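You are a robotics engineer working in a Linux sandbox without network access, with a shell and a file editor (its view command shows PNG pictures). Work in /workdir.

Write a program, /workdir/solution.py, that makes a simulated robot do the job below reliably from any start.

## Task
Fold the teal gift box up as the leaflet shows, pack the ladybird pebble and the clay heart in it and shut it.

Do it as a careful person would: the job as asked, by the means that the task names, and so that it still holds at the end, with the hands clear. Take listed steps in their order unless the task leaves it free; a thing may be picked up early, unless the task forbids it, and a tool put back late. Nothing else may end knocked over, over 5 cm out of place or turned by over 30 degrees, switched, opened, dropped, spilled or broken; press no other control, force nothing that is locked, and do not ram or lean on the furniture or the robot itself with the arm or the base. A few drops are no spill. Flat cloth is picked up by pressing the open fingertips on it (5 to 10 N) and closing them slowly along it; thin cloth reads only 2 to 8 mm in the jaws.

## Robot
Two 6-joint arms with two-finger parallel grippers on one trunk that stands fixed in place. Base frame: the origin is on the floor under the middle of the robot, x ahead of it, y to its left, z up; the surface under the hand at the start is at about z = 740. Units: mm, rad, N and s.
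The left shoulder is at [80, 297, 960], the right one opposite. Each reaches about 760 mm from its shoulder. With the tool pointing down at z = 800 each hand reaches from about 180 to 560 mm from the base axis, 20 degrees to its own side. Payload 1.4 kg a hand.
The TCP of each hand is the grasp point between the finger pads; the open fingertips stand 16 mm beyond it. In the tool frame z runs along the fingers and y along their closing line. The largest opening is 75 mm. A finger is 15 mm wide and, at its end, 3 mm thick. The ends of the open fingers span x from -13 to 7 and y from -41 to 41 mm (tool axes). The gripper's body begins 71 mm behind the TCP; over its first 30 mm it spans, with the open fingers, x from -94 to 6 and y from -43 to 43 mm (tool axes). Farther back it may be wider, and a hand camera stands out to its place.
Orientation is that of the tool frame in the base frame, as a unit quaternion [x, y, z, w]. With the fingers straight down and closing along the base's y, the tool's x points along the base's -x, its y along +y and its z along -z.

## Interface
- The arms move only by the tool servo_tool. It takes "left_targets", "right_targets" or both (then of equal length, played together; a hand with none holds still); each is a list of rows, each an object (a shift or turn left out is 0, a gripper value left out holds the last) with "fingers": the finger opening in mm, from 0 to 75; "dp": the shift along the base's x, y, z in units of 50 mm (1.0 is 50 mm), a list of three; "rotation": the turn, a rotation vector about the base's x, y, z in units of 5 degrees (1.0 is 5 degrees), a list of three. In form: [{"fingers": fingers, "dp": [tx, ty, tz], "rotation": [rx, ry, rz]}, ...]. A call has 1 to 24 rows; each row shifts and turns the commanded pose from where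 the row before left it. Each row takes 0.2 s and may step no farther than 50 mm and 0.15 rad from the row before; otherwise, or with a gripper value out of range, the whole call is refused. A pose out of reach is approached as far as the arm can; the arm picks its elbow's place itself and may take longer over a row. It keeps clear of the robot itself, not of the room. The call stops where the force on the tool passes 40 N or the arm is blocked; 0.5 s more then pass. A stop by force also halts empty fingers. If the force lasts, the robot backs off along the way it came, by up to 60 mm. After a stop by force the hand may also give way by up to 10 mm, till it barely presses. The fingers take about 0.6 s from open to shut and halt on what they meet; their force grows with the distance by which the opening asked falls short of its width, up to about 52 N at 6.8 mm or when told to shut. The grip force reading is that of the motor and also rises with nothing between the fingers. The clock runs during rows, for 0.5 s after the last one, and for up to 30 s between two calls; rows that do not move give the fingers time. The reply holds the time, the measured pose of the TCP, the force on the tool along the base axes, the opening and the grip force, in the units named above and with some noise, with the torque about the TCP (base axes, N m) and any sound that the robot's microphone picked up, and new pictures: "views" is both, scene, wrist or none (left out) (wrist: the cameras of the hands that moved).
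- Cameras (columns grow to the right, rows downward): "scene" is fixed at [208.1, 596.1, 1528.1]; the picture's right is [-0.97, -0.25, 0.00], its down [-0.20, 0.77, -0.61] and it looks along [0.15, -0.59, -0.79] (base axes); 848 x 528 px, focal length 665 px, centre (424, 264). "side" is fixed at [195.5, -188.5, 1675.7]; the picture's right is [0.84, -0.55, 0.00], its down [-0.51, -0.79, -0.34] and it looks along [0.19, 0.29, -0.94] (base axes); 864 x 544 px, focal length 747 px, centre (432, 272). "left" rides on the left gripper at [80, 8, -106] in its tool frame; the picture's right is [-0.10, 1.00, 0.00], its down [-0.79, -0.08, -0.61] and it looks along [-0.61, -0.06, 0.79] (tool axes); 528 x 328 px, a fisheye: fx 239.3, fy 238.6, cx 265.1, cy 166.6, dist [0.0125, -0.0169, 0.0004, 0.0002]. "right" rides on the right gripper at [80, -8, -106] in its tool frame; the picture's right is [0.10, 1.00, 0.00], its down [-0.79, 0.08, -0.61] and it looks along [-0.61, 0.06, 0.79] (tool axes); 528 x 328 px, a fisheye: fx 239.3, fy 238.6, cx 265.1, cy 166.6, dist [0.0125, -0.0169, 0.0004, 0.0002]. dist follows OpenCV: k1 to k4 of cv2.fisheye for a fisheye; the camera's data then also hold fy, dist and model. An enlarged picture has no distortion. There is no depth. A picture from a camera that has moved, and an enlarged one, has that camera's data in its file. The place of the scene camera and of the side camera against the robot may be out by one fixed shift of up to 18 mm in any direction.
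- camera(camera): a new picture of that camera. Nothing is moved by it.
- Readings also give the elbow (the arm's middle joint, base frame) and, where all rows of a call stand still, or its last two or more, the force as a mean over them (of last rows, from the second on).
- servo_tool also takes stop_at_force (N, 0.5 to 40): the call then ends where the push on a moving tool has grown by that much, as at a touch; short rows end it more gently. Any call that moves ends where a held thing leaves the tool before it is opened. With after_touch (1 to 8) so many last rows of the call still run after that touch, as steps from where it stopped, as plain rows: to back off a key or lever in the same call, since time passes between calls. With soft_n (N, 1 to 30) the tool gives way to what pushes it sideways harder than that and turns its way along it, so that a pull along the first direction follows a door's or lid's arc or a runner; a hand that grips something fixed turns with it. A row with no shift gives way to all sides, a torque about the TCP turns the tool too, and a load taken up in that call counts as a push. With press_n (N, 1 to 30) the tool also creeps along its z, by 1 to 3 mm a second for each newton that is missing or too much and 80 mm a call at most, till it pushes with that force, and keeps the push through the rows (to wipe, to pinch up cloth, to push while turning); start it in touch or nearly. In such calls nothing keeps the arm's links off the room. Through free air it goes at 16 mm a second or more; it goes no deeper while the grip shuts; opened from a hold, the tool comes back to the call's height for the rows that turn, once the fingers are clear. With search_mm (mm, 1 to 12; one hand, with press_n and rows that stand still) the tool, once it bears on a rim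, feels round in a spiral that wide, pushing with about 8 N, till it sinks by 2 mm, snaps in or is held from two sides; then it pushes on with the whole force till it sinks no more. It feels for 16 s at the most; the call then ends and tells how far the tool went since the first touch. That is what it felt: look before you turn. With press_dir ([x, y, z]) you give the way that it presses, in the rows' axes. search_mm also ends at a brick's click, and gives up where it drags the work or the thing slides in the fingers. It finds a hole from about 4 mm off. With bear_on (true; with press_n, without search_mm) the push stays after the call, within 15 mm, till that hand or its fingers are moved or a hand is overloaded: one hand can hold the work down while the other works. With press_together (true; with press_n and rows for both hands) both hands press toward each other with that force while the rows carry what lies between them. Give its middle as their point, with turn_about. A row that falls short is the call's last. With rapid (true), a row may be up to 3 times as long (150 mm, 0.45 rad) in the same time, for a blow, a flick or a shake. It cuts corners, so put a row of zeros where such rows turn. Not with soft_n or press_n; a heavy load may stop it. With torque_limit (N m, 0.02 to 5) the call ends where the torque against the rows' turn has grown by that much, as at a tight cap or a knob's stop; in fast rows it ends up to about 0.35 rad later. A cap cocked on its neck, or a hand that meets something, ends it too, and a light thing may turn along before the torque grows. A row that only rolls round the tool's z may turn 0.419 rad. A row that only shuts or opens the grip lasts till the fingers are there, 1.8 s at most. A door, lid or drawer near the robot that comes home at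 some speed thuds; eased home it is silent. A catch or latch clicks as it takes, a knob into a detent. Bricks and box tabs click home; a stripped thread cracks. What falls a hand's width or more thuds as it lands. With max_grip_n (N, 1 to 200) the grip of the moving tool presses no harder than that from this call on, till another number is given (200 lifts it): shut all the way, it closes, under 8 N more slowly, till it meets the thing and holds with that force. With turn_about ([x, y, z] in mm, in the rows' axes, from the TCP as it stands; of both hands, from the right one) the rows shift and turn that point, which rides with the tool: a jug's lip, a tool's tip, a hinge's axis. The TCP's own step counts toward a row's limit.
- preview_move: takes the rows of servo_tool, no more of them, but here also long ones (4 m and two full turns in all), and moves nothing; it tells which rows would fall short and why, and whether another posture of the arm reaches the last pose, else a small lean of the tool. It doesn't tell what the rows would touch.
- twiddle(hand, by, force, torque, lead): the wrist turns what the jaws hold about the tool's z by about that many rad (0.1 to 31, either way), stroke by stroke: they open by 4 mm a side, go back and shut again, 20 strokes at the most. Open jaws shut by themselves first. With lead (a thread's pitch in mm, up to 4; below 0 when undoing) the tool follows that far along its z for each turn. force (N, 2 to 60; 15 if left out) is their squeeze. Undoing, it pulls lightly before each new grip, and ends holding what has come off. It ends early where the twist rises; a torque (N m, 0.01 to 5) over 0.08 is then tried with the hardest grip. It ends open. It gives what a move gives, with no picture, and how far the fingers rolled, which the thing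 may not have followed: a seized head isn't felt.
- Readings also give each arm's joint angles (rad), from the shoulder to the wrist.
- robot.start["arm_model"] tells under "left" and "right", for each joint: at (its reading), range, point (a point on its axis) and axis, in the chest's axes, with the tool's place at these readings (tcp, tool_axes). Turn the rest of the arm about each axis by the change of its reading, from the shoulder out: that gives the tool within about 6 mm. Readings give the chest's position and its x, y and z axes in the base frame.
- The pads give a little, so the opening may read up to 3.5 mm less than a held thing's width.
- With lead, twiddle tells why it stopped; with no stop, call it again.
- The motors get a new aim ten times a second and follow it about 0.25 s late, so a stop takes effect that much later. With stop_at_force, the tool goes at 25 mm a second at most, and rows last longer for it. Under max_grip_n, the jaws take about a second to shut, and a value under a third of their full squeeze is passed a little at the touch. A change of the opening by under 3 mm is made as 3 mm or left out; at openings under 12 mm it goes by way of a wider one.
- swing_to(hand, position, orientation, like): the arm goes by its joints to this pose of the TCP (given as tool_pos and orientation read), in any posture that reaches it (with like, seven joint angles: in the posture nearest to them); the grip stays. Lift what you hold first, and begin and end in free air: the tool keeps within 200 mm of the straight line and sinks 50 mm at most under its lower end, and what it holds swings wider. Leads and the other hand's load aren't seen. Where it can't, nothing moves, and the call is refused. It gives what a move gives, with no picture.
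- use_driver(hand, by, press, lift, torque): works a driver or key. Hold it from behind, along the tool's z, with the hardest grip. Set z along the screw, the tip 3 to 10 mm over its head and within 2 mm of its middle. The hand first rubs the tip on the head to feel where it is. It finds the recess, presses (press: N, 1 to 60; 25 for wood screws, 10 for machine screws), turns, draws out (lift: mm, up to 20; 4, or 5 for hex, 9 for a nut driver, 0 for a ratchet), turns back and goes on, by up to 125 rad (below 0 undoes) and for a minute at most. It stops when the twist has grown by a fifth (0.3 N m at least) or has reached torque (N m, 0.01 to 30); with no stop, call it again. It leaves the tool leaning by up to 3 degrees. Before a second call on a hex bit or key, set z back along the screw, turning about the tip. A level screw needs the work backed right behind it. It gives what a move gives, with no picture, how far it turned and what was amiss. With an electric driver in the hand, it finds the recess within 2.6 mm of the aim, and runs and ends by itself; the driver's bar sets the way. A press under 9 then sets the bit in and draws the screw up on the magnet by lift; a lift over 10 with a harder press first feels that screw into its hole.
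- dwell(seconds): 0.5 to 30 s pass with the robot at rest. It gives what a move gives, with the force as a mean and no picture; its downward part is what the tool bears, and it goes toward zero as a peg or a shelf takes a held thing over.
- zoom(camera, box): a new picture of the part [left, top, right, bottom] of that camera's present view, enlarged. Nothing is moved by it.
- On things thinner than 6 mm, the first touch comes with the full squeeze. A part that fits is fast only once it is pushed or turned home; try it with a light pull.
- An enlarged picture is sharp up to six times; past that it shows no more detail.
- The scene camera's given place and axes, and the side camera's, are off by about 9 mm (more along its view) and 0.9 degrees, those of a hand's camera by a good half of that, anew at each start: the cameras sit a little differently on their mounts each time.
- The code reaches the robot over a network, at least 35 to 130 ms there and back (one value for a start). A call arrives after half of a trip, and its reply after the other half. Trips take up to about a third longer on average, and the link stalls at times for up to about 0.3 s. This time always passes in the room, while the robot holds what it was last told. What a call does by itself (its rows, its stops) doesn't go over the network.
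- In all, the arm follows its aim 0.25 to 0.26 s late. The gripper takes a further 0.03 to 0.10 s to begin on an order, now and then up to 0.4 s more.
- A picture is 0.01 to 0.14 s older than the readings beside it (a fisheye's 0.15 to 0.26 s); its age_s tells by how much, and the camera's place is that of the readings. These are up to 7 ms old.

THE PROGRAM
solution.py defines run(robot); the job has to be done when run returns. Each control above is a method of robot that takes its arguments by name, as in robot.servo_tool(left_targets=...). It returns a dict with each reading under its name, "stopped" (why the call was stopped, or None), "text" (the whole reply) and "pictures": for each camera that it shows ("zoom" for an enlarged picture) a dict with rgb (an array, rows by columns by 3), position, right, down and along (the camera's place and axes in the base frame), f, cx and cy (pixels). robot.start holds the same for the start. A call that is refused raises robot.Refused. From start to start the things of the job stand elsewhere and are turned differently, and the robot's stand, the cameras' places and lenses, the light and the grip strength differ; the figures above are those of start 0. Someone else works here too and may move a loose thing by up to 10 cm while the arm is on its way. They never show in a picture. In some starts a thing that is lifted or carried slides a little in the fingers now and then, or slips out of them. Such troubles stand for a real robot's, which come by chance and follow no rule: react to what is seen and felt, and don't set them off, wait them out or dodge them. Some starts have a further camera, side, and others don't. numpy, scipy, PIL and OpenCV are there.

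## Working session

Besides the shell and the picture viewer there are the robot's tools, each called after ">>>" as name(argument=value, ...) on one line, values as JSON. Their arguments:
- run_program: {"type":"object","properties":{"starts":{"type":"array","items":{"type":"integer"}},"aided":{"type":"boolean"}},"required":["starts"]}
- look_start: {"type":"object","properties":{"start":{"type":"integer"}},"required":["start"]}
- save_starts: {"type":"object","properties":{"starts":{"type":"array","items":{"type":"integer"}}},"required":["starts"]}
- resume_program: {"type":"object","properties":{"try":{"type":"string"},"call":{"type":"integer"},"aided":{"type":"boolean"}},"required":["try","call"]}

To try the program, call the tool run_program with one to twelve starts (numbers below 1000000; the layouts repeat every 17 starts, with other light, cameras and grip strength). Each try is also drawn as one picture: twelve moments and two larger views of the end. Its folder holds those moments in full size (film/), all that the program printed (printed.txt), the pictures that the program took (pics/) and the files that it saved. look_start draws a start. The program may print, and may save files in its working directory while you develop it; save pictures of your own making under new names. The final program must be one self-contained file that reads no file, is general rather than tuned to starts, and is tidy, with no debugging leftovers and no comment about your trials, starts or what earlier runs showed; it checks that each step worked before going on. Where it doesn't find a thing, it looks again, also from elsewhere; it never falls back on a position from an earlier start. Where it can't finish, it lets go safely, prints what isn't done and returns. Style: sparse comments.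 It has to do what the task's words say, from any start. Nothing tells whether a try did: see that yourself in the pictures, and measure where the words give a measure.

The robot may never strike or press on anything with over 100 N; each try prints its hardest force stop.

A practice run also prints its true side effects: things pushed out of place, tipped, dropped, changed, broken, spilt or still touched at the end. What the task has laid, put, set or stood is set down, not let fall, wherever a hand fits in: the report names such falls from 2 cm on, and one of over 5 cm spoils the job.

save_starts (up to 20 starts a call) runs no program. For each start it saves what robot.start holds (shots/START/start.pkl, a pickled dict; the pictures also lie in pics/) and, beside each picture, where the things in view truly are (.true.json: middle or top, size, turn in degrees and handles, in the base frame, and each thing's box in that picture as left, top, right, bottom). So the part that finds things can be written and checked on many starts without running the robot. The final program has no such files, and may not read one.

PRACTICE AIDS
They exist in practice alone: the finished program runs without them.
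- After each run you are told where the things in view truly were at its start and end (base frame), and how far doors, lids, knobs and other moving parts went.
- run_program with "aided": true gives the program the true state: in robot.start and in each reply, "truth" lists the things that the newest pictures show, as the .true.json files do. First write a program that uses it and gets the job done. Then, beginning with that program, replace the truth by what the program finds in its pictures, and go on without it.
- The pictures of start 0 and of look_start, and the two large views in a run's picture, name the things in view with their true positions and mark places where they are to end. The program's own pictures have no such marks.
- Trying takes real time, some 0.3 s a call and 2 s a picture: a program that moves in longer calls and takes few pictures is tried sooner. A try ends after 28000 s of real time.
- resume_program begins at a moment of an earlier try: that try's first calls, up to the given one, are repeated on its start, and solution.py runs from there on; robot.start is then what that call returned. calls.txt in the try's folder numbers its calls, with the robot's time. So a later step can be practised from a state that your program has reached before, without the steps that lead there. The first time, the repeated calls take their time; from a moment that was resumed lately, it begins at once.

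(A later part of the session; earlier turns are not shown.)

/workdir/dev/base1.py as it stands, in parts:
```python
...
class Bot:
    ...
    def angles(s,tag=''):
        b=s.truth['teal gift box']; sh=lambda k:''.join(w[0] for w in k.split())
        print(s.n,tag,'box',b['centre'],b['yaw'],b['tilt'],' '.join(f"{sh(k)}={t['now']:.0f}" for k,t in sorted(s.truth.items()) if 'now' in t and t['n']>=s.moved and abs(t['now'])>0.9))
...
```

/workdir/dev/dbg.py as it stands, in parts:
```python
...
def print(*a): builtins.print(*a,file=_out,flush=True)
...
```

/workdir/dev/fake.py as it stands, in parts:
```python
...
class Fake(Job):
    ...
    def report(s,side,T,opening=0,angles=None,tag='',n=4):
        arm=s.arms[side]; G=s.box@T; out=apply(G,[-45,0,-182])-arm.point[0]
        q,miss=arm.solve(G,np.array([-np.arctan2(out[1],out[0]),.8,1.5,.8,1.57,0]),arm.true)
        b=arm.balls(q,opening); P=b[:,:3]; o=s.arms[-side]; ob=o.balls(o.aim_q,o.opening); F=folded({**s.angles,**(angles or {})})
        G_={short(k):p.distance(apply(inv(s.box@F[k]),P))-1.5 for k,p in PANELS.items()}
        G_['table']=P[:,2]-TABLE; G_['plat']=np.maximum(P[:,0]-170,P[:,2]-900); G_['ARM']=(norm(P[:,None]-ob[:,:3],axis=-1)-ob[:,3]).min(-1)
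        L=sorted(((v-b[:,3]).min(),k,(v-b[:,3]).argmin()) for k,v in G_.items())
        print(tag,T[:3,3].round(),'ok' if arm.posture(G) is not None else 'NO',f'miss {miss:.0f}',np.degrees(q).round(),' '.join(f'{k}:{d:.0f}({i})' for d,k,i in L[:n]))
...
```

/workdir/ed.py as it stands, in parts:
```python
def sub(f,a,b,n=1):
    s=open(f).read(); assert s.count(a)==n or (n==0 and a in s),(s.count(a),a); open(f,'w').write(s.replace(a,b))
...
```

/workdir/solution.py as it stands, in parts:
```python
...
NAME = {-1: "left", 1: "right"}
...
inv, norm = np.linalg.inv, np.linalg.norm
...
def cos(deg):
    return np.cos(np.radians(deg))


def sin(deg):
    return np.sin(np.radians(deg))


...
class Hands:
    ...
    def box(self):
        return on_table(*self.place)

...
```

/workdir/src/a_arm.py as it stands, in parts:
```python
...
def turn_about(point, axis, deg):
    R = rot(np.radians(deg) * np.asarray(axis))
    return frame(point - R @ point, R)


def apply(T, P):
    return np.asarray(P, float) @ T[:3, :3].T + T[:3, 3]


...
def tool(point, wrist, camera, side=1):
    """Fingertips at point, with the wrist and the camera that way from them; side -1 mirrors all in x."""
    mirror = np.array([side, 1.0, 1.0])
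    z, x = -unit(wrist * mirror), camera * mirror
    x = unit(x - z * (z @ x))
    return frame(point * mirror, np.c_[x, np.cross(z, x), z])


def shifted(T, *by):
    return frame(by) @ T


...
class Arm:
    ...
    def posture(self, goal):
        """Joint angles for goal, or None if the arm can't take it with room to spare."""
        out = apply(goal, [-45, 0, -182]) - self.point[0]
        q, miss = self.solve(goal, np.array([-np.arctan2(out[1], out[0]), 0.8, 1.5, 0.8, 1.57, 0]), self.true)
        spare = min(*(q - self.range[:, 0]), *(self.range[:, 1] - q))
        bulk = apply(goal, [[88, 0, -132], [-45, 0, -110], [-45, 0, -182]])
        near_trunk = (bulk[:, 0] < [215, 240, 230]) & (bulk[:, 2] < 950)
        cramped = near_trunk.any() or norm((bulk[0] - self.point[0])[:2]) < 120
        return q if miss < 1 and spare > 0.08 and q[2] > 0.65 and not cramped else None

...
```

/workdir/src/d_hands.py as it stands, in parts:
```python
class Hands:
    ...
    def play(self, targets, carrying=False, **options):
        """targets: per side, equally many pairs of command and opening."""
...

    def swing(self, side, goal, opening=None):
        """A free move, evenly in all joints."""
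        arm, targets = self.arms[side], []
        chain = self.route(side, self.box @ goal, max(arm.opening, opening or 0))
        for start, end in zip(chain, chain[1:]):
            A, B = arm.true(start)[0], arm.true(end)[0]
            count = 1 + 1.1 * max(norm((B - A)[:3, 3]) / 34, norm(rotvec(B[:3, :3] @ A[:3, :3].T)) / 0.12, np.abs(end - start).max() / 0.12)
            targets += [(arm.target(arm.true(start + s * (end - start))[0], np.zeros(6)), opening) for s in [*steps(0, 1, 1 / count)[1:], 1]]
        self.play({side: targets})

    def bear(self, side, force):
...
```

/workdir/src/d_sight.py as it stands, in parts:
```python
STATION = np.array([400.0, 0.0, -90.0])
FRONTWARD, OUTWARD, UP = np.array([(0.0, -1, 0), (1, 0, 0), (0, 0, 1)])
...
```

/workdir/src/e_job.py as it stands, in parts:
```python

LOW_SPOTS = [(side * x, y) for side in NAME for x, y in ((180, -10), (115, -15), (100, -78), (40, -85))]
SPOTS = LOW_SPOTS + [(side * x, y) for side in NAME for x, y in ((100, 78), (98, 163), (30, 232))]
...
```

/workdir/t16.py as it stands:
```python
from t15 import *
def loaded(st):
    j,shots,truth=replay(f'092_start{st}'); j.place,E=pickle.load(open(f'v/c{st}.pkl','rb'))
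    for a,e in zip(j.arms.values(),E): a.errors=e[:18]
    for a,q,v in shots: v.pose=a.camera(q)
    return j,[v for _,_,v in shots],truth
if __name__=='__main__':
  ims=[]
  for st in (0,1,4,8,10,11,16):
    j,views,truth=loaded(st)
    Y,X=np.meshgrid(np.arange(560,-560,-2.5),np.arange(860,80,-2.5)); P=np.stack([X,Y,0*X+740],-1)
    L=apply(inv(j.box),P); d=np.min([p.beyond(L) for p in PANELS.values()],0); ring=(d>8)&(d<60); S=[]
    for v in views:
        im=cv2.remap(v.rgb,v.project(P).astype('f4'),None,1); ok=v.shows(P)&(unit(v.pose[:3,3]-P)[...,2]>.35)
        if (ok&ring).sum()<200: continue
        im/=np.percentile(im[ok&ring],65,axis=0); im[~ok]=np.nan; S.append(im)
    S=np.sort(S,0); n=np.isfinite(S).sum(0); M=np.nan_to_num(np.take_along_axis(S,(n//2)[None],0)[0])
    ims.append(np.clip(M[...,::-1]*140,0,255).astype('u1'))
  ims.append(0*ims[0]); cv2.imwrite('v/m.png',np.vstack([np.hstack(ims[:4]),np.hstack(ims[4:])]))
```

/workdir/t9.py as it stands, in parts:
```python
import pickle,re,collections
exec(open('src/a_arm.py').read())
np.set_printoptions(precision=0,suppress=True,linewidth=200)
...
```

```bash
cd /workdir && cat src/f_job.py; echo ------; cat dev/dbg.py; echo -----; cat dev/fake.py; echo -----; cat t18.py
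```

```text
WALLS = ("front", "back")


class Job(Folder):
    """The steps in their order, each one checked and tried again where need be."""

    def ensure(self, done, action, *arguments, tries=4):
        why = "it didn't work out"
        for self.attempt in range(tries):
            if done():
                return
            try:
                action(*arguments)
            except Trouble as trouble:
                why = trouble
                print("trouble:", trouble)
                self.recover()
        if not done():
            raise Trouble(why)

    def clear_hands(self):
        for side, arm in self.arms.items():
            if self.aim(side)[2, 3] < 140:
                with suppress(Trouble):
                    self.go(side, *[(self.aim(side), (0, 0, 0), min(75, arm.opening + 12))] * 4, max_grip_n=200)
                    self.go(side, backed(self.aim(side), 40), shifted(backed(self.aim(side), 50), 0, 0, 20))
            with suppress(Trouble):
                self.rest(side)
        if self.bearing:
            self.resync(self.bearing)

    def recover(self):
        self.clear_hands()
        with suppress(Trouble):
            self.look({name: angle for name, angle in self.angles.items() if angle > 3})

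    def plan_places(self):
        """Where the back wall is raised, with the lid still flat, and where the rest is folded."""
        def squeeze(angles, place, room):
            return 6 * max(0, room - self.table.margin(corners(angles, place)).min(), self.table.near_edge + 65 - place[0])

        places = [STATION + (x, y, 0) for x, y in product(range(-120, 61, 10), range(-80, 81, 10))]
        self.station = min(places, key=lambda p: norm((p - STATION) * (5, 1, 0)) + squeeze({"back": 90}, p, 60))
        yaws = steps(self.place[2], STATION[2], 15)
        self.outset = min(places, key=lambda p: norm(p - self.station) + max(squeeze({}, turned(p, yaw), 20) for yaw in yaws))

    def leeway(self, P):
        """How far these points lie from where the card and the hands will pass."""
        places = [*np.linspace(self.place, self.outset, 5), self.station] + [turned(self.outset, yaw) for yaw in steps(self.place[2], STATION[2], 10)]
        card = np.concatenate([dots({}, place) for place in places])[:, :2]
        x, y, _ = np.abs(apply(inv(on_table(*self.station)), np.c_[P, 0 * P[:, 0]]) + (0, 20, 0)).T
        return np.minimum(KDTree(card).query(P)[0] - 12, np.maximum(x - 235, y - 80))

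    def parking(self, item, free):
        P = Table.GRID[::2, ::2, :2].reshape(-1, 2)
        side = -1 if item.place[1] > 0 else 1
        P = P[(P[:, 0] > max(self.table.near_edge + 50, 290)) & (norm(P - self.arms[side].point[0, :2], axis=1) < 540)]
        merit = np.minimum(np.minimum(free(P), self.table.margin(P) + 25), 62) - 0.02 * norm(P - (470, -300 * side), axis=1)
        return P[merit.argmax()]

    def grasps(self, item, leans):
        near = -1 if item.place[1] > 0 else 1
        for side, lean in product((near, -near), leans):
            poses = [on_table(*item.place) @ frame((x, y, 0), rot((0, 0, np.radians(turn + flip)))) @ tool((-2 * sin(lean), 0, 6), (sin(lean), 0, cos(lean)), OUTWARD)
                     for (x, y, turn), flip in product(item.grips, (0, 180))]
            for T in sorted(poses, key=lambda T: T[:2, 0] @ (1, side)):
                if self.roomy(side, [T, shifted(T, 0, 0, 50)], 66):
                    yield side, lean, T

    def carry(self, item, side, start, end, height):
        """Picks the item up and sets it down again; poses are in the robot's frame."""
        arm, start, end = self.arms[side], inv(self.box) @ start, inv(self.box) @ end
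        self.rest(-side)
        self.swing(side, shifted(start, 0, 0, 45), 66)
        self.go(side, start, start, step=12)
        self.grip(side, 0, 14)
        if not 33 < arm.opening < 50:
            raise Trouble(f"the {item.name} wasn't caught")
        self.go(side, shifted(start, 0, 0, 40), step=12, carrying=True)
        self.swing(side, backed(end, height), carrying=True)
        item.place = np.r_[(self.box @ end)[:2, 3], 0]
        self.go(side, backed(end, 6), end, (end, (0, 0, -2)), step=10, carrying=True)
        self.show("carry", side); self.snap("carry", side)
        self.go(side, *[(end, (0, 0, 0), arm.opening + 11)] * 4, backed(end, height), step=12, max_grip_n=200)

    def park(self, item, free):
        self.find(item)
        x, y = self.parking(item, free)
        for (side, lean, T), turn in product(list(self.grasps(item, (0, 20))), (150, 120, 90, 60)):
            camera = np.array([cos(turn), -side * sin(turn), 0])
            end = tool((x, y, T[2, 3]), cos(lean) * UP + sin(lean) * camera, camera)
            if self.roomy(side, [end, backed(end, 40)], 66):
                self.carry(item, side, T, end, 40)
                return self.find(item)
        raise Trouble(f"the {item.name} is out of reach")

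    def pack(self, item, slot):
        self.find(item)
        for side, lean, T in self.grasps(item, (32, 22)):
            self.carry(item, side, T, self.box @ tool((26 * slot, 4, 9 + (32 - lean) / 3), (0, -sin(32), cos(32)), FRONTWARD), 85)
            break
        else:
            self.park(item, lambda P: norm(P - self.place[:2], axis=1) - 160)
        self.rest()
        self.look()
        self.find(item)

    def inside(self, item):
        return item.place is not None and (np.abs(apply(inv(self.box), item.place)[:2]) < (55, 30)).all()

    def bring(self, goal, spots, tolerance):
        def push():
            miss = np.r_[goal[:2] - self.place[:2], wrap(goal[2] - self.place[2])]
            level = turned(goal, self.place[2])
            cramped = abs(miss[2]) > 25 and norm(level - self.place) > 35 and self.table.margin(apply(self.box, PIVOT))[0] < 235
            self.slide(level if cramped else goal + np.clip(0.2 * miss, -8, 8) * (1, 1, 0.4), spots)
            self.rest()
            self.look(spread=(40, 40, 18))

        self.ensure(lambda: norm(self.place[:2] - goal[:2]) < tolerance and abs(wrap(self.place[2] - goal[2])) < tolerance / 3, push, tries=10)

    def raise_back(self):
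        self.hold(-1, 165, 10)
        if self.angles["back"] < 6:
            self.prise(1, "back", (90, 107.6), 33, gap=(3, 4.5, 2, 6)[self.attempt])
            self.rest(1)
            self.look({"back": 12})
        if self.angles["back"] > 5:
            self.swing_wall("back", (80, 195), (0.8, -0.1, 1), OUTWARD, 138, (1.5, 1.2), 12)
        self.let_go(-1)
        self.rest()
        self.look({"back": 77, "lid": 0}, {})

    def raise_front(self):
        if self.angles["front"] < 7:
            self.prise(1, "front", (50, -110), 28 + 3 * self.attempt)
            self.rest(1)
            self.look({"front": 12})
        if self.angles["front"] > 6:
            self.hold(-1, 50, 18, (0, -3, -20), (0.4, -0.03, 1))
            self.swing_wall("front", (55, -110), (0.7, -0.22, 1), OUTWARD, 132, (6, 3.5), 10, (75, 35))
            self.let_go(-1)
            self.rest()
            self.look({"front": 75}, {})

    def lift(self, side):
        return apply(folded(self.angles)["inner", side], (side * 210.7, 0, 0))[2]

    def lift_flap(self, side):
        self.prise(side, ("inner", side), (side * 210.7, -25), 42, 12, (5, 7, 3.5, 8)[self.attempt])
        self.rest(side)
        self.look({("top", side): 5, ("inner", side): 8})

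    def turn_ear(self, side, wall):
        if not self.arms[-side].load.any():
            self.hold(-side, 45, 0, wrist=(0.65, -0.1, 1))
        self.fold_ear(side, wall)
        self.rest(side)
        self.look({wall: min(self.angles[wall], 64), (wall + " ear", side): 88}, {(wall + " ear", side): 45}, {})

    def lock_side(self, side):
        self.ensure(lambda: self.lift(side) > 7, self.lift_flap, side)
        if self.locked(-side):
            self.steady(-side)
            self.bear(-side, 6)
        else:
            self.brace(-side, *WALLS)
            self.bear(-side, 18)
        self.look({"front": 88, "back": 88}, {})
        self.roll(side)
        self.rest(side)
        if self.locked(-side):
            self.release(-side)
        else:
            self.let_go(-side)
        self.rest()
        self.resync(-side)
        ears = {(wall + " ear", side): 90 for wall in WALLS}
        self.look({"front": 89, "back": 89, **ears, **flap(side, 90, 91, 89)}, {"front": 65, "back": 65, **ears, **flap(side, 52, 37, 73)}, {"front": 62, "back": 62})

    def locked(self, side):
        outer, top, inner = (self.angles[name] for name in flap(side, 0, 0, 0))
        return outer > 82 and top + inner > 165

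    def place_tray(self, place):
        self.steady(1, 0, 15, 35)
        self.drag(1, place)
        self.release(1)
        self.rest()
        self.look(spread=(20, 20, 9))

    def hold_tray(self, side):
        if not self.arms[side].load.any():
            self.steady(side, 15)
            self.look()

    def turn_tuck(self):
        self.hold_tray(-1)
        self.bend_tuck(1)
        self.rest(1)
        self.look({"lid": 0, "tuck": 70}, {"tuck": 30}, {})

    def turn_wing(self, side):
        self.hold_tray(-side)
        self.fold_wing(side)
        self.rest(side)
        self.look({"lid": 0, ("wing", side): 98}, {("wing", side): 50}, {})

    def shut_lid(self):
        self.lean_on(-1)
        self.look()
        self.shut(1)
        self.let_go(-1)
        self.rest()
        self.look({"lid": 91, "tuck": 89}, {"lid": 50}, {})

    def prepare(self):
        self.ensure(lambda: self.table, self.survey, tries=3)
        self.plan_places()
        self.mark("survey")
        for item in self.items.values():
            with suppress(Trouble):
                self.ensure(lambda: item.place is not None and self.leeway(item.place[None, :2])[0] > 40, self.park, item, self.leeway, tries=2)
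        self.rest()
        self.look()
        self.mark("parked")
        self.bring(self.outset, SPOTS, 24)

    def raise_walls(self):
        self.ensure(lambda: self.angles["back"] > 62, self.raise_back)
        self.mark("back")
        self.bring(self.station, LOW_SPOTS, 12)
        self.mark("station")
        for side in NAME:
            self.ensure(lambda: self.lift(side) > 8, self.lift_flap, side)
        self.mark("flaps")
        self.ensure(lambda: self.angles["front"] > 62, self.raise_front)

    def turn_ears(self):
        for side in (1, -1):
            for wall in WALLS[::-1]:
                self.ensure(lambda: self.angles[wall + " ear", side] > 72, self.turn_ear, side, wall)
            self.let_go(-side)
            self.rest()
            self.look({wall: self.angles[wall] for wall in WALLS})

    def lock_sides(self):
        for side in (1, -1):
            self.ensure(lambda: self.locked(side), self.lock_side, side)
            self.mark("lock" + NAME[side])

    def pack_items(self):
        place = self.station + (40, 0, 0)
        self.ensure(lambda: norm((self.place - place) * (1, 0.5, 2)) < 16, self.place_tray, place)
        for slot, item in self.items.items():
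            self.ensure(lambda: self.inside(item), self.pack, item, slot, tries=6)
        self.rest()
        self.look()

    def fold_lid(self):
        self.ensure(lambda: self.angles["tuck"] > 52, self.turn_tuck)
        for side in (1, -1):
            self.ensure(lambda: self.angles["wing", side] > 88, self.turn_wing, side)
            self.release(-side)
            self.rest()
            self.look()

    def close(self):
        self.ensure(lambda: self.angles["lid"] > 86, self.shut_lid)

    STEPS = {
        prepare: "laying the blank ready", raise_walls: "raising the front and back walls", turn_ears: "folding the ears in",
        lock_sides: "locking the side walls", pack_items: "packing the pebble and the heart", fold_lid: "folding the lid's flaps", close: "shutting the lid",
    }
------


import pickle, builtins, traceback
np.set_printoptions(precision=1, suppress=True, linewidth=200)
_out=open('out.txt','w')
def print(*a): builtins.print(*a,file=_out,flush=True)
TN={'front wall':'front','back wall':'back','lid':'lid','tuck flap':'tuck'}
for _s,_n in NAME.items():
    for _a,_b in (('front ear','front ear'),('back ear','back ear'),('lid wing','wing'),('outer wall','outer'),('wall top','top'),('inner wall','inner')): TN[f'{_n} {_a}']=(_b,_s)
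def short(k): return k if isinstance(k,str) else ''.join(w[0] for w in k[0].split())+'?RL'[k[1]]
def fmt(A): return ' '.join(f'{short(k)}={v:.0f}' for k,v in A.items() if abs(v)>1.5)
class Spy:
    def __init__(s,robot):
        s.r=robot; s.start=robot.start; s.Refused=robot.Refused; s.n=globals().get('N0',0); s.truth={}; s.log=[]; s.moved=0; s.t=0; s.note(robot.start)
    def note(s,r):
        for t in r.get('truth',[]): s.truth[t['name'].replace('teal gift box ','')]=dict(t,n=s.n)
    def fresh(s): return {k:t for k,t in s.truth.items() if t['n']>=s.moved}
    def true_angles(s): return {TN[k]:s.fresh()[k]['now'] for k in TN if k in s.fresh()}
    def __getattr__(s,name):
        def f(**kw):
            r=getattr(s.r,name)(**kw); s.n+=1
            if 'left_tool_pos' in r: s.moved=s.n; s.t=r['time']; s.last=r
            s.note(r)
            s.log.append(dict(n=s.n,name=name,r={k:v for k,v in r.items() if k!='pictures'}))
            for l in r['text'].split('\n'):
                if not l.startswith(('left_','right_','time','chest','left joints','right joints','taken')) and 'times; it has' not in l and l.strip(): print('  >>',s.n,l[:200])
            return r
        return f
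class Debug:
    trace=0
    def go(s,side,*path,**kw):
        if not s.trace or len(path)<8: return super().go(side,*path,**kw)
        for k in range(0,len(path),s.trace):
            super().go(side,*path[k:k+s.trace],**dict(kw,views='wrist')); T,G=s.pose(side),s.aim(side); b=s.robot.truth['teal gift box']
            s.save(s.robot.last['pictures'][NAME[side]],'tr')
            print('  ',s.robot.n,k+s.trace,T[:3,3].round(),'e',(T-G)[:3,3].round(),np.degrees(rotvec(T[:3,:3]@G[:3,:3].T)).round(),'F',(s.box[:3,:3].T@s.robot.last[NAME[side]+'_wrist_force']).round(),'o',s.arms[side].opening,'g',s.robot.last[NAME[side]+'_gripper_force'],b['centre'],b['yaw'],fmt(s.robot.true_angles()))
    def show(s,tag,*sides):
        for h in sides:
            T,G=s.pose(h),s.aim(h)
            print(s.robot.n,tag,'?RL'[h],'p',T[:3,3],'err',(T-G)[:3,3],'F',s.box[:3,:3].T@s.robot.last[NAME[h]+'_wrist_force'],'o',s.arms[h].opening,'g',s.robot.last[NAME[h]+'_gripper_force'],'q',np.degrees(s.arms[h].q).round())
    def save(s,p,tag): cv2.imwrite(f'p{s.robot.n:03d}_{tag}.jpg',p['rgb'][...,::-1])
    def snap(s,tag,*cams,at=(0,20,60),w=520):
        for cam in cams or ('scene',):
            if cam in NAME: s.save(s.robot.camera(camera=NAME[cam])['pictures'][NAME[cam]],tag); continue
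            if not hasattr(s,'_c'+cam): setattr(s,'_c'+cam,s.robot.camera(camera=cam)['pictures'][cam])
            c=getattr(s,'_c'+cam); d=apply(s.box,at)-c['position']; z=d@c['along']
            u=d@c['right']/z*c['f']+c['cx']; v=d@c['down']/z*c['f']+c['cy']; k=w/2*c['f']/z
            s.save(s.robot.zoom(camera=cam,box=[int(max(0,u-k)),int(max(0,v-k*.63)),int(min(u+k,c['rgb'].shape[1])),int(min(v+k*.63,c['rgb'].shape[0]))])['pictures']['zoom'],tag)
        b=s.robot.truth.get('teal gift box')
        if b: print(s.robot.n,f't={s.robot.t:.0f}',tag,b['centre'],b['yaw'],b['tilt'],fmt(s.robot.true_angles()))
    def mark(s,tag):
        st=dict(n=s.robot.n,place=s.place.tolist(),angles={k:float(v) for k,v in s.angles.items()},arms={h:{k:np.asarray(getattr(a,k)).tolist() for k in ('errors','command','aim_q','load','lead')} for h,a in s.arms.items()})
        open(f'mark_{tag}.txt','w').write(f'\nSTATE={st!r}\nN0={s.robot.n}\n'); print('MARK',tag,s.robot.n)
    def restore(s):
        s.place=np.array(STATE['place']); s.angles=dict(STATE['angles'])
        for h,a in s.arms.items():
            for k,v in STATE['arms'][h].items(): setattr(a,k,np.array(v))
            a.load=np.r_[a.load,0,0,0][:6]
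class Oracle(Debug,Job):
    def look(s,*moved,**kw):
        s.wait(.5)
        for c in ('left','right'): s.robot.camera(camera=c)
        s.snap('look')
        s.angles.update(s.robot.true_angles()); t=s.robot.fresh(); b=t['teal gift box']
        F=folded(s.angles); P=[[0,0]]; Q=[b['centre'][:2]]
        for k,n in TN.items():
            if k in t and (isinstance(n,str) or n[0] in('outer','top','inner')): P.append(apply(F[n],PANELS[n].hinge)[:2]); Q.append(t[k]['pivot'][:2])
        P,Q=np.array(P)@[1,1j],np.array(Q)@[1,1j]; z=np.sum((Q-Q.mean())*np.conj(P-P.mean()))+3000*np.exp(1j*np.radians(b['yaw'])); z/=abs(z); c=Q.mean()-z*P.mean()
        s.place=np.array([c.real,c.imag,np.degrees(np.angle(z))])
        if np.abs(c+z*P-Q).max()>2: s.place=np.array([*b['centre'][:2],b['yaw']])
def run(robot):
    spy=Spy(robot)
    try:
        if 'arm_model' not in spy.start: spy.start=dict(spy.start,arm_model=ARM_MODEL)
        main(spy)
    except Trouble as e: print('TROUBLE',e)
    except Exception: print(traceback.format_exc())
    finally: pickle.dump(spy.log,open('log.pkl','wb'))
def oracle(spy):
    j=Oracle(spy)
    for h,a in j.arms.items(): a.errors[:18]=CAL[NAME[h]]
    j.place=STATION.copy()
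    if 'STATE' in globals(): j.restore()
    return j
-----
import pickle,glob,sys
def load(*extra):
    g={}
    src=''.join(open(f).read() for f in sorted(glob.glob('/workdir/src/*.py')))+''.join(open(f).read() for f in extra)
    src+='''
import pickle
np.set_printoptions(precision=1, suppress=True, linewidth=200)
def short(k): return k if isinstance(k,str) else ''.join(w[0] for w in k[0].split())+'?RL'[k[1]]
class FR:
    start=pickle.load(open('/workdir/shots/7/start.pkl','rb'))
class Fake(Job):
    trace=0
    def play(s,rows,**kw):
        for h,r in rows.items():
            a=s.arms[h]; a.q=a.aim_q
            for x in r: a.opening=a.opening if x[1] is None else x[1]
        s.rows=getattr(s,'rows',0)+max(map(len,rows.values()))
    def wait(s,t): pass
    def show(s,*a): pass
    def snap(s,*a,**k): pass
    def look(s,*a,**k): s.angles={**s.angles,**(a[0] if a else {})}
    def bear(s,*a): pass
    def resync(s,*a): pass
    def grip(s,side,o,force=0): s.arms[side].opening=40 if force==14 else o
    def recover(s): raise
    def mark(s,*a): pass
    def report(s,side,T,opening=0,angles=None,tag='',n=4):
        arm=s.arms[side]; G=s.box@T; out=apply(G,[-45,0,-182])-arm.point[0]
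        q,miss=arm.solve(G,np.array([-np.arctan2(out[1],out[0]),.8,1.5,.8,1.57,0]),arm.true)
        b=arm.balls(q,opening); P=b[:,:3]; o=s.arms[-side]; ob=o.balls(o.aim_q,o.opening); F=folded({**s.angles,**(angles or {})})
        G_={short(k):p.distance(apply(inv(s.box@F[k]),P))-1.5 for k,p in PANELS.items()}
        G_['table']=P[:,2]-TABLE; G_['plat']=np.maximum(P[:,0]-170,P[:,2]-900); G_['ARM']=(norm(P[:,None]-ob[:,:3],axis=-1)-ob[:,3]).min(-1)
        L=sorted(((v-b[:,3]).min(),k,(v-b[:,3]).argmin()) for k,v in G_.items())
        print(tag,T[:3,3].round(),'ok' if arm.posture(G) is not None else 'NO',f'miss {miss:.0f}',np.degrees(q).round(),' '.join(f'{k}:{d:.0f}({i})' for d,k,i in L[:n]))
def fake():
    j=Fake(FR)
    j.place=STATION.copy()
    if 'STATE' in globals():
        j.place=np.array(STATE['place']); j.angles=dict(STATE['angles'])
        for h,a in j.arms.items():
            for k,v in STATE['arms'][h].items(): setattr(a,k,np.array(v))
            a.load=np.r_[a.load,0,0,0][:6]; a.q=a.aim_q; a.opening=0
    return j
'''
    exec(compile(src,'all','exec'),g); return g
-----
from t16 import *
import traceback
G=np.stack(np.meshgrid(np.arange(-420,420,6),np.arange(300,-260,-6)),-1); ims=[]
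for st in sys.argv[1:]:
    j,views,truth=loaded(st); j.table=Table(views,j.place); t0=time.time()
    for a in j.arms.values(): a.settle()
    for it in j.items.values(): j.spot(it,views)
    p0=[it.place for it in j.items.values()]; j.view=lambda *a:0; j.spot=lambda *a:True; B=[]
    for a in j.arms.values():
        def tg(goal,load,a=a,f=a.target): r=f(goal,load); B.append(a.balls(a.aim_q,a.opening)); return r
        a.target=tg
    try:
        for step in j.STEPS:
            step(j)
            if step.__name__=='prepare': print(st,j.outset,j.station,*p0,*[(it.place[:2],j.leeway(it.place[None,:2]).round()) for it in j.items.values()]); B.clear()
            if step.__name__=='lock_sides':
                b=np.concatenate(B); b[:,:3]=apply(inv(on_table(*j.station)),b[:,:3]); b=b[b[:,2]-b[:,3]<50]; H=np.full(G.shape[:2],60.)
                for x,y,z,r in b: d=r*r-(G[...,0]-x)**2-(G[...,1]-y)**2; H=np.where(d>0,np.minimum(H,z-np.sqrt(abs(d))),H)
    except Trouble as e: print(st,step.__name__,e,[f.name for f in traceback.extract_tb(e.__traceback__)][2:])
    print(j.rows,round(time.time()-t0))
im=cv2.resize(np.uint8(np.dstack([(H>15)*255,(H>28)*255,(H>40)*100+100])),None,fx=4,fy=4,interpolation=0)
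for x in range(-400,401,100): cv2.line(im,(int((x+420)/1.5),0),(int((x+420)/1.5),999),0); cv2.line(im,(0,int((300-x)/1.5)),(999,int((300-x)/1.5)),0)
cv2.imwrite('v/m.png',im)
```

```bash
cd /workdir && cat ed.py t16.py t15.py last.sh; cat dev/x2.py; head -c 600 dev/cal7.py; python3 - <<'E'
from ed import *
sub('src/d_hands.py','def swing(self, side, goal, opening=None):','def swing(self, side, goal, opening=None, **options):')
sub('src/d_hands.py','        self.play({side: targets})\n','        self.play({side: targets}, **options)\n')
E
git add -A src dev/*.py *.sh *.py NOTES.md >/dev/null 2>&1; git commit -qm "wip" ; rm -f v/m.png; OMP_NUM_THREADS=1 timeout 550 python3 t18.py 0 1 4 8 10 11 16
```

```text
def sub(f,a,b,n=1):
    s=open(f).read(); assert s.count(a)==n or (n==0 and a in s),(s.count(a),a); open(f,'w').write(s.replace(a,b))
def cut(f,a,b,new):
    s=open(f).read(); i=s.index(a); j=s.index(b,i+1) if b else len(s); open(f,'w').write(s[:i]+new+s[j:])
from t15 import *
def loaded(st):
    j,shots,truth=replay(f'092_start{st}'); j.place,E=pickle.load(open(f'v/c{st}.pkl','rb'))
    for a,e in zip(j.arms.values(),E): a.errors=e[:18]
    for a,q,v in shots: v.pose=a.camera(q)
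    return j,[v for _,_,v in shots],truth
if __name__=='__main__':
  ims=[]
  for st in (0,1,4,8,10,11,16):
    j,views,truth=loaded(st)
    Y,X=np.meshgrid(np.arange(560,-560,-2.5),np.arange(860,80,-2.5)); P=np.stack([X,Y,0*X+740],-1)
    L=apply(inv(j.box),P); d=np.min([p.beyond(L) for p in PANELS.values()],0); ring=(d>8)&(d<60); S=[]
    for v in views:
        im=cv2.remap(v.rgb,v.project(P).astype('f4'),None,1); ok=v.shows(P)&(unit(v.pose[:3,3]-P)[...,2]>.35)
        if (ok&ring).sum()<200: continue
        im/=np.percentile(im[ok&ring],65,axis=0); im[~ok]=np.nan; S.append(im)
    S=np.sort(S,0); n=np.isfinite(S).sum(0); M=np.nan_to_num(np.take_along_axis(S,(n//2)[None],0)[0])
    ims.append(np.clip(M[...,::-1]*140,0,255).astype('u1'))
  ims.append(0*ims[0]); cv2.imwrite('v/m.png',np.vstack([np.hstack(ims[:4]),np.hstack(ims[4:])]))
import sys,time; sys.path.insert(0,'dev')
from fake import load
globals().update(load())
def replay(run):
    start,scene,D=pickle.load(open(f'runs/{run}/cal.pkl','rb')); FR.start=start; j=Fake(FR); shots=[]
    j.show=lambda *a:print(*[np.round(x,2) if not isinstance(x,str) else x for x in a])
    for i in (0,13):
      for k in [*range(2,13),1,0]:
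        d=D[i+k]; a=j.arms[d['side']]
        for b in j.arms.values(): b.read(d['last'])
        a.lead=d['lead']; FR.camera=lambda camera:{'pictures':{camera:d['pic']}}
        shots.append((a,a.links,j.view(d['side'])))
    return j,shots,D[-1]['truth']
def overlay(v,frames,k=1):
    im=v.rgb[...,::-1].astype('u1').copy(); im[v.clear<500]//=2; im[v.clear<500,2]+=40; im=cv2.resize(im,None,fx=k,fy=k)
    P,o,px,n=v.edges(frames); off=v.border(px,n,3)
    for p,f in zip(px,off): cv2.circle(im,tuple(np.round(((p+.5)*k-.5)*8).astype(int).tolist()),8,(0,255,255) if abs(f)<1.5 else (0,0,255),-1,16,3)
    return im
if __name__=='__main__':
  for st in sys.argv[1:]:
    j,shots,truth=replay(f'092_start{st}'); t=time.time(); b=truth['teal gift box']
    print(st,round(j.calibrate(shots),2),b['centre'],b['yaw'],round(time.time()-t),*[a.errors[18:] for a in j.arms.values()])
    pickle.dump((j.place,[a.errors for a in j.arms.values()]),open(f'v/c{st}.pkl','wb'))
  ims=[overlay(v,folded(j.angles,j.place),.7) for _,_,v in shots[:15]]
  cv2.imwrite('v/m.png',np.vstack([np.hstack(ims[i:i+5]) for i in range(0,15,5)]))
#!/bin/bash
d=$(ls -dt runs/*/ | head -1); echo $d; sed -E 's/ (feL|beL|oL|tL|iL|feR|beR|oR|tR|iR|front|back)=(8[6-9]|9[0-4])//g' $d/out.txt; tail -5 $d/printed.txt; python3 mont.py v/m.png ${1:-4} ${2:-440} $d/p*.jpg 2>/dev/null
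LOOKOUTS = [
    ((250, -100, 220), (0, 0, 1), FRONTWARD), ((230, 40, 170), (0.1, -0.1, 1), (-1,-.6,0)), ((150, -30, 200), (0, 0, 1), OUTWARD),
    ((70, 70, 90), (0, 0, 1), OUTWARD), ((50, -70, 80), (0, 0.2, 1), OUTWARD), ((60, 0, 110), (0.5, -0.1, 1), OUTWARD),
    ((50, 0, 90), (0.2, -0.6, 1), OUTWARD), ((150, -40, 80), (0, -0.1, 1), FRONTWARD), ((80, 0, 90), (1, 0, 1), FRONTWARD),
    ((70, 0, 90), (1, -0.1, 1), (-1, -0.2, 0)), ((60, 20, 90), (0.6, -0.7, 1), (-0.8, -1, 0)), ((60, 0, 100), (0, -0.6, 1), FRONTWARD),
    ((100, -40, 90), (-0.4, -0.15, 1), FRONTWARD),
]
def main(spy):
    j=Oracle(spy); j.place=STATION.copy(); D=[]
    for side in NAME: j.swing(side,tool((330,-60,200),(0.2,0,1),FRONTWARD,side),75)
    scene=spy.camera(camera='scene')['pictures']['scene']
    for side in NAME:
        a=j.arms[side]
        for L in LOOKOUTS:
            j.swing(side,tool(*L,side),75); j.wait(.5)
            D.append(dict(side=side,pic=spy.camera(camera=a.name)['pictures'][a.name],last={k:v for k,v in spy.last.items() if k!='pictures'},lead=a.lead,truth=dict(spy.truth)))
        j.swing(side,tool((330,-60,200),(0.2,0,1),FRONTWARD,side),75)
    j.snap('end')
    pickle.dump((spy.start,scene,D),open('cal.pkl','wb'))
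CAL={}
CAL['left']=[0.00284, -0.00807, 0.00749, -0.01205, 0.00946, -0.02073, 1.26334, -0.42013, -0.70863, 0.0012, -0.01096, -0.0041, 5.71801, 2.3509, -8.97581, -0.00796, -0.00489, 0.00067]
CAL['right']=[-0.00957, -0.00578, 0.00159, 0.03721, -0.03949, 0.06898, 7.72301, -1.81826, -2.53575, -0.00254, -0.01013, -0.01378, -3.54215, -0.30174, 3.40921, 0.00594, -0.00669, 0.00388]
ARM_MODEL={'left': {'at': [0.72239, 0.20717, 0.0, 1.44234, 1.48842, 1.56259, 0.71977], 'range': [[-2.58309, 3.01942], [-1.53589, 2.05949], [0.0, 0.0], [0.03491, 3.05433], [-1.53589, 1.53589], [0.03491, 3.10669], [-2.05949, 2carry -1
carry 1
0 [290. -40. -90.] [400.   0. -90.] [351.7 325.1 288. ] [ 393. -164.  216.] (array([500., 330.]), array([95.])) (array([ 530., -290.]), array([70.]))
prise 1
prise 1
prise 1
prise 1
prise 1
prise 1
trouble: the blank lies out of reach
0 raise_walls the blank lies out of reach ['bring', 'ensure', 'ensure', 'push', 'slide']
450 3
1 [400.   0. -90.] [400.   0. -90.] [663.1 212.1 216. ] [ 517.6 -325.9  234. ] (array([663.1, 212.1]), array([120.])) (array([ 517.6, -325.9]), array([91.]))
prise 1
prise 1
prise 1
prise 1
prise 1
prise 1
trouble: the right arm can't reach [599. -82. 790.]
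1 raise_walls the right arm can't reach [599. -82. 790.] ['ensure', 'ensure', 'raise_back', 'swing_wall', 'swing', 'route']
196 2
carry -1
4 [400.   0. -90.] [400.   0. -90.] [409.4 236.1 216. ] [ 579.5 -278.5  240. ] (array([470., 300.]), array([65.])) (array([ 579.5, -278.5]), array([119.]))
prise 1
prise 1
prise 1
prise 1
prise 1
prise 1
prise -1
prise -1
prise -1
prise -1
prise -1
prise -1
prise -1
prise 1
prise 1
prise 1
prise 1
prise 1
prise 1
prise 1
prise 1
prise 1
prise 1
prise 1
prise 1
roll 1
latch 1
latch 1
latch 1
latch 1
trouble: the right arm can't reach [369. -74. 825.]
4 lock_sides the right arm can't reach [369. -74. 825.] ['ensure', 'ensure', 'lock_side', 'steady', 'swing', 'route']
1444 5
carry -1
8 [280.   0. -90.] [400. -20. -90.] [424.  141.3 210. ] [ 428.8 -341.5   18. ] (array([530., 210.]), array([70.])) (array([ 428.8, -341.5]), array([87.]))
prise 1
prise 1
prise 1
prise 1
prise 1
prise 1
trouble: the blank lies out of reach
8 raise_walls the blank lies out of reach ['bring', 'ensure', 'ensure', 'push', 'slide']
370 2
carry -1
carry 1
10 [340. -20. -90.] [400. -20. -90.] [395.6 198.7 216. ] [ 347.5 -265.   180. ] (array([580., 210.]), array([99.])) (array([ 470., -360.]), array([105.]))
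prise 1
prise 1
prise 1
prise 1
prise 1
prise 1
prise -1
prise -1
prise -1
prise -1
prise -1
prise -1
prise -1
prise 1
prise 1
prise 1
prise 1
prise 1
prise 1
prise 1
prise 1
prise 1
prise 1
prise 1
prise 1
roll 1
latch 1
latch 1
latch 1
latch 1
roll -1
latch -1
latch -1
latch -1
latch -1
carry -1
carry 1
tuck 1
wing 1
wing -1
shut 1
shut 1
2804 11
11 [420.   0. -90.] [410.   0. -90.] [489.2 368.9 288. ] [ 563.9 -203.2  252. ] (array([489.2, 368.9]), array([134.])) (array([ 563.9, -203.2]), array([61.]))
prise 1
prise 1
prise 1
prise 1
prise 1
prise 1
trouble: the right arm can't reach [616. -91. 790.]
11 raise_walls the right arm can't reach [616. -91. 790.] ['ensure', 'ensure', 'raise_back', 'swing_wall', 'swing', 'route']
192 1
carry -1
carry 1
16 [400.   0. -90.] [400.   0. -90.] [500.2 271.7 198. ] [ 470.3 -185.4  288. ] (array([520., 310.]), array([75.])) (array([ 470., -300.]), array([65.]))
prise 1
prise 1
prise 1
prise 1
prise 1
prise 1
trouble: the right arm can't reach [608. -73. 790.]
16 raise_walls the right arm can't reach [608. -73. 790.] ['ensure', 'ensure', 'raise_back', 'swing_wall', 'swing', 'route']
503 3bash: git: command not found
```

```bash
cd /workdir && mkdir -p bak && cp -r src bak/src_0930 && sed -i 's/^    j.show=lambda \*a:print.*$/    j.show=lambda *a:a[0]=="cal" and print(*[np.round(x,2) if not isinstance(x,str) else x for x in a])/' t15.py && cat > t19.py <<'E'
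from t16 import *
def why(j,side,T,tag=''):
    j.report(side,T,tag=tag); print('    ',apply(j.box@T, [[88, 0, -132], [-45, 0, -110], [-45, 0, -182]]).ravel())
for st in (0,1,4,8,10,11,16):
    j,views,truth=loaded(st); j.place=STATION.copy()
    for side in NAME:
        T = tool((79.6, -14, 43), (0, -sin(43), cos(43)), FRONTWARD, side)
        why(j,side,shifted(T,0,-12,42),st)
j,views,truth=loaded(8); j.place=np.array([280.,0,-90]); j.angles['back']=77
for spot in ((180,-10),(180,30)):
  side=1
  for wrist, camera in (((-0.1, -0.45 * side, 1), (-0.3, -side, 0)), ((-0.35, -0.3 * side, 1), (-1, -0.7 * side, 0)), ((0.1, -0.7 * side, 1), (0.2, -side, 0))):
    why(j,side,inv(j.box)@tool(apply(j.box,[*spot,29]),wrist,camera))
E
OMP_NUM_THREADS=1 python3 t19.py
```

```text
0 [-80. -26.  85.] ok miss 0 [ 44.  14. 131.  -1. 118.  40.] ARM:-29(30) plat:18(29) base:81(0) oL:81(0)
     [219.6  79.6 861.5 331.9  79.6 936.1 282.8  79.6 988.8]
0 [ 80. -26.  85.] ok miss 0 [ 44.  14. 131.  -0. 115.  31.] plat:18(29) base:81(0) oR:81(0) front:83(0)
     [219.6 -79.6 861.5 331.9 -79.6 936.1 282.8 -79.6 988.8]
1 [-80. -26.  85.] ok miss 0 [ 44.  14. 131.   5. 119.  39.] plat:18(29) ARM:71(30) base:81(0) oL:81(0)
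     [219.6  79.6 861.5 331.9  79.6 936.1 282.8  79.6 988.8]
1 [ 80. -26.  85.] ok miss 0 [ 46.  14. 131.   3. 119.  38.] plat:18(29) base:81(0) oR:81(0) front:83(0)
     [219.6 -79.6 861.5 331.9 -79.6 936.1 282.8 -79.6 988.8]
4 [-80. -26.  85.] ok miss 0 [ 43.  15. 131.   4. 118.  32.] plat:18(29) base:81(0) oL:81(0) front:83(0)
     [219.6  79.6 861.5 331.9  79.6 936.1 282.8  79.6 988.8]
4 [ 80. -26.  85.] ok miss 0 [ 45.  13. 131.   1. 117.  38.] plat:18(29) ARM:60(24) base:81(0) oR:81(0)
     [219.6 -79.6 861.5 331.9 -79.6 936.1 282.8 -79.6 988.8]
8 [-80. -26.  85.] ok miss 0 [ 44.  14. 130.   0. 117.  35.] plat:18(29) base:81(0) oL:81(0) front:83(0)
     [219.6  79.6 861.5 331.9  79.6 936.1 282.8  79.6 988.8]
8 [ 80. -26.  85.] ok miss 0 [ 46.  13. 131.  -2. 119.  39.] plat:18(29) base:81(0) oR:81(0) front:83(0)
     [219.6 -79.6 861.5 331.9 -79.6 936.1 282.8 -79.6 988.8]
10 [-80. -26.  85.] ok miss 0 [ 44.  14. 130.  -0. 115.  36.] plat:18(29) base:81(0) oL:81(0) front:83(0)
     [219.6  79.6 861.5 331.9  79.6 936.1 282.8  79.6 988.8]
10 [ 80. -26.  85.] ok miss 0 [ 46.  13. 131.   0. 122.  39.] plat:18(29) base:81(0) oR:81(0) front:83(0)
     [219.6 -79.6 861.5 331.9 -79.6 936.1 282.8 -79.6 988.8]
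11 [-80. -26.  85.] ok miss 0 [ 42.  15. 131.   4. 115.  35.] plat:18(29) base:81(0) oL:81(0) front:83(0)
     [219.6  79.6 861.5 331.9  79.6 936.1 282.8  79.6 988.8]
11 [ 80. -26.  85.] ok miss 0 [ 45.  13. 132.   0. 117.  37.] plat:18(29) base:81(0) oR:81(0) front:83(0)
     [219.6 -79.6 861.5 331.9 -79.6 936.1 282.8 -79.6 988.8]
16 [-80. -26.  85.] ok miss 0 [ 46.  13. 132.  -1. 119.  40.] plat:18(29) base:81(0) oL:81(0) front:83(0)
     [219.6  79.6 861.5 331.9  79.6 936.1 282.8  79.6 988.8]
16 [ 80. -26.  85.] ok miss 0 [ 43.  15. 131.   3. 117.  34.] plat:18(29) base:81(0) oR:81(0) front:83(0)
     [219.6 -79.6 861.5 331.9 -79.6 936.1 282.8 -79.6 988.8]
 [180. -10.  29.] ok miss 0 [ 23.   4. 150.   7.  70. -45.] plat:-4(30) iR:26(0) table:29(0) tR:38(0)
     [ 233.9 -310.2  852.2  272.4 -186.   887.7  265.8 -215.4  953.1]
 [180. -10.  29.] NO miss 0 [ 28.   0. 156.  -4.  85.  -3.] plat:-40(29) iR:26(0) table:29(0) tR:38(0)
     [ 161.6 -260.5  852.2  269.  -187.2  887.6  246.1 -206.8  953. ]
 [180. -10.  29.] ok miss 0 [ 14.   9. 147.  16.  55. -84.] plat:1(30) iR:25(0) table:28(0) tR:38(0)
     [ 296.8 -325.6  826.1  270.8 -207.   884.7  276.7 -248.2  943.5]
 [180.  30.  29.] ok miss 0 [ 20.  12. 141.  10.  70. -48.] wR:19(22) iR:26(0) table:29(0) plat:33(30)
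     [ 273.9 -310.2  852.2  312.4 -186.   887.7  305.8 -215.4  953.1]
 [180.  30.  29.] NO miss 0 [ 23.   7. 147.  -3.  83.  -7.] plat:-0(29) iR:26(0) wR:26(24) table:29(0)
     [ 201.6 -260.5  852.2  309.  -187.2  887.6  286.1 -206.8  953. ]
 [180.  30.  29.] ok miss 0 [ 12.  16. 137.  20.  55. -87.] iR:25(0) table:28(0) wR:35(22) tR:38(0)
     [ 336.8 -325.6  826.1  310.8 -207.   884.7  316.7 -248.2  943.5]
```

View /workdir/v/m.png

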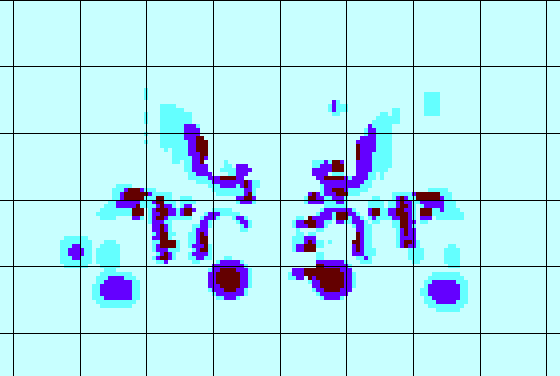

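```bash
cd /workdir && python3 - <<'E'
from ed import *
sub('src/a_arm.py','[215, 240, 230]','[203, 240, 230]')
sub('src/e_job.py','((180, -10), (115, -15)','((180, -10), (180, 30), (115, -15)')
sub('src/f_job.py','(0.8, -0.1, 1), OUTWARD, 138','(0.8, np.interp(self.place[0], (365, 430), (-0.1, -0.45)), 1), OUTWARD, 138')
sub('src/f_job.py','+ (0, 20, 0)).T','+ (0, 65, 0)).T')
sub('src/f_job.py','np.maximum(x - 235, y - 80)','np.maximum(x - 310, y - 85)')
E
rm -f v/m.png; OMP_NUM_THREADS=1 timeout 550 python3 t18.py 0 1 4 8 10 11 16
```

```text
0 [290. -40. -90.] [400.   0. -90.] [351.7 325.1 288. ] [ 393. -164.  216.] (array([500., 330.]), array([80.])) (array([ 490., -290.]), array([70.]))
2492 9
1 [400.   0. -90.] [400.   0. -90.] [663.1 212.1 216. ] [ 517.6 -325.9  234. ] (array([663.1, 212.1]), array([120.])) (array([ 517.6, -325.9]), array([98.]))
trouble: the left arm can't reach [390.  55. 829.]
1 lock_sides the left arm can't reach [390.  55. 829.] ['ensure', 'ensure', 'lock_side', 'brace', 'swing', 'route']
1032 4
4 [400.   0. -90.] [400.   0. -90.] [409.4 236.1 216. ] [ 579.5 -278.5  240. ] (array([490., 300.]), array([70.])) (array([ 579.5, -278.5]), array([140.]))
2468 10
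8 [280.   0. -90.] [400. -20. -90.] [424.  141.3 210. ] [ 428.8 -341.5   18. ] (array([510., 210.]), array([64.])) (array([ 500., -330.]), array([80.]))
2573 10
10 [340. -20. -90.] [400. -20. -90.] [395.6 198.7 216. ] [ 347.5 -265.   180. ] (array([580., 210.]), array([99.])) (array([ 490., -360.]), array([70.]))
2811 11
11 [420.   0. -90.] [410.   0. -90.] [489.2 368.9 288. ] [ 563.9 -203.2  252. ] (array([489.2, 368.9]), array([59.])) (array([ 563.9, -203.2]), array([61.]))
2288 8
16 [400.   0. -90.] [400.   0. -90.] [500.2 271.7 198. ] [ 470.3 -185.4  288. ] (array([520., 310.]), array([100.])) (array([ 490., -300.]), array([70.]))
trouble: the left arm can't reach [395.  58. 829.]
16 lock_sides the left arm can't reach [395.  58. 829.] ['ensure', 'ensure', 'lock_side', 'brace', 'swing', 'route']
1338 6
```

```bash
cd /workdir && cat > t19.py <<'E'
from t16 import *
for st in (0,1,4,8,10,11,16):
    j,views,truth=loaded(st); j.place=STATION.copy()
    for p in ((-10,),):
      T = shifted(tool((-18, 0, 4), (sin(48), 0, cos(48)), UP, -1), -75,p[0],55+25)
      j.report(-1,T,tag=st,n=1)
      j.report(-1,shifted(T,0,0,-25),tag=st,n=1)
print(np.degrees(j.arms[1].range).T)
E
OMP_NUM_THREADS=1 python3 t19.py
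```

```text
0 [-57. -10.  84.] ok miss 0 [ 13.  33. 122.   8.  43. 113.] iL:71(24)
0 [-57. -10.  59.] ok miss 0 [ 13.  37. 123.   3.  43. 113.] iL:46(24)
1 [-57. -10.  84.] ok miss 0 [ 13.  33. 122.  14.  44. 112.] iL:71(24)
1 [-57. -10.  59.] ok miss 0 [ 13.  38. 122.   9.  44. 112.] iL:46(24)
4 [-57. -10.  84.] ok miss 0 [ 12.  34. 121.  13.  43. 106.] iL:71(24)
4 [-57. -10.  59.] ok miss 0 [ 12.  38. 122.   9.  43. 106.] iL:46(24)
8 [-57. -10.  84.] ok miss 0 [ 13.  34. 121.  10.  42. 108.] iL:71(24)
8 [-57. -10.  59.] ok miss 0 [ 12.  38. 121.   5.  42. 108.] iL:46(24)
10 [-57. -10.  84.] ok miss 0 [ 13.  34. 121.  10.  41. 110.] iL:71(24)
10 [-57. -10.  59.] ok miss 0 [ 13.  38. 121.   5.  41. 110.] iL:46(24)
11 [-57. -10.  84.] ok miss 0 [ 11.  34. 121.  14.  41. 108.] iL:71(24)
11 [-57. -10.  59.] ok miss 0 [ 11.  39. 121.   9.  41. 108.] iL:46(24)
16 [-57. -10.  84.] ok miss 0 [ 14.  32. 124.   7.  44. 113.] iL:71(24)
16 [-57. -10.  59.] ok miss 0 [ 14.  37. 124.   2.  44. 113.] iL:46(24)
[[-148.  -88.    2.  -88.    2. -118.]
 [ 173.  118.  175.   88.  178.  118.]]
```

```bash
cd /workdir && cat > t19.py <<'E'
from t16 import *
j,views,truth=loaded(16)
for place in ((400,0,-90),(390,-20,-94),(390,20,-86),(420,20,-94),(420,-20,-86)):
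    j.place=np.array(place,float)
    for sk in (-8,0,8):
      T = shifted(turn_about(np.zeros(3),UP,sk)@tool((-18, 0, 4), (sin(48), 0, cos(48)), UP, -1), -75,0,55)
      j.report(-1,T,tag=(place,sk),n=1)
E
OMP_NUM_THREADS=1 python3 t19.py
```

```text
((400, 0, -90), -8) [-57.  -3.  59.] ok miss 0 [ 13.  42. 112.  19.  42. 100.] iL:46(24)
((400, 0, -90), 0) [-57.   0.  59.] ok miss 0 [ 14.  38. 121.   4.  43. 112.] iL:46(24)
((400, 0, -90), 8) [-57.   3.  59.] NO miss 22 [ 15.  35. 129.  -9.  46. 118.] iL:44(24)
((390, -20, -94), -8) [-57.  -3.  59.] ok miss 0 [ 16.  44. 108.  22.  42.  98.] iL:46(24)
((390, -20, -94), 0) [-57.   0.  59.] ok miss 0 [ 17.  40. 118.   7.  43. 111.] iL:46(24)
((390, -20, -94), 8) [-57.   3.  59.] NO miss 17 [ 18.  36. 126.  -7.  46. 118.] iL:44(24)
((390, 20, -86), -8) [-57.  -3.  59.] ok miss 0 [ 11.  38. 121.  12.  42. 102.] iL:46(24)
((390, 20, -86), 0) [-57.   0.  59.] NO miss 0 [ 11.  34. 129.  -2.  44. 114.] iL:46(24)
((390, 20, -86), 8) [-57.   3.  59.] NO miss 30 [ 13.  32. 137. -15.  47. 118.] iL:43(24)
((420, 20, -94), -8) [-57.  -3.  59.] ok miss 0 [10. 48. 99. 34. 42. 88.] iL:46(22)
((420, 20, -94), 0) [-57.   0.  59.] ok miss 0 [ 10.  44. 109.  20.  42. 100.] iL:46(24)
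((420, 20, -94), 8) [-57.   3.  59.] ok miss 0 [ 10.  40. 118.   6.  44. 113.] iL:46(24)
((420, -20, -86), -8) [-57.  -3.  59.] ok miss 0 [ 16.  42. 112.  11.  43. 109.] iL:46(24)
((420, -20, -86), 0) [-57.   0.  59.] NO miss 13 [ 17.  39. 121.  -3.  46. 118.] iL:45(24)
((420, -20, -86), 8) [-57.   3.  59.] NO miss 53 [ 18.  36. 128. -15.  49. 118.] iL:41(24)
```

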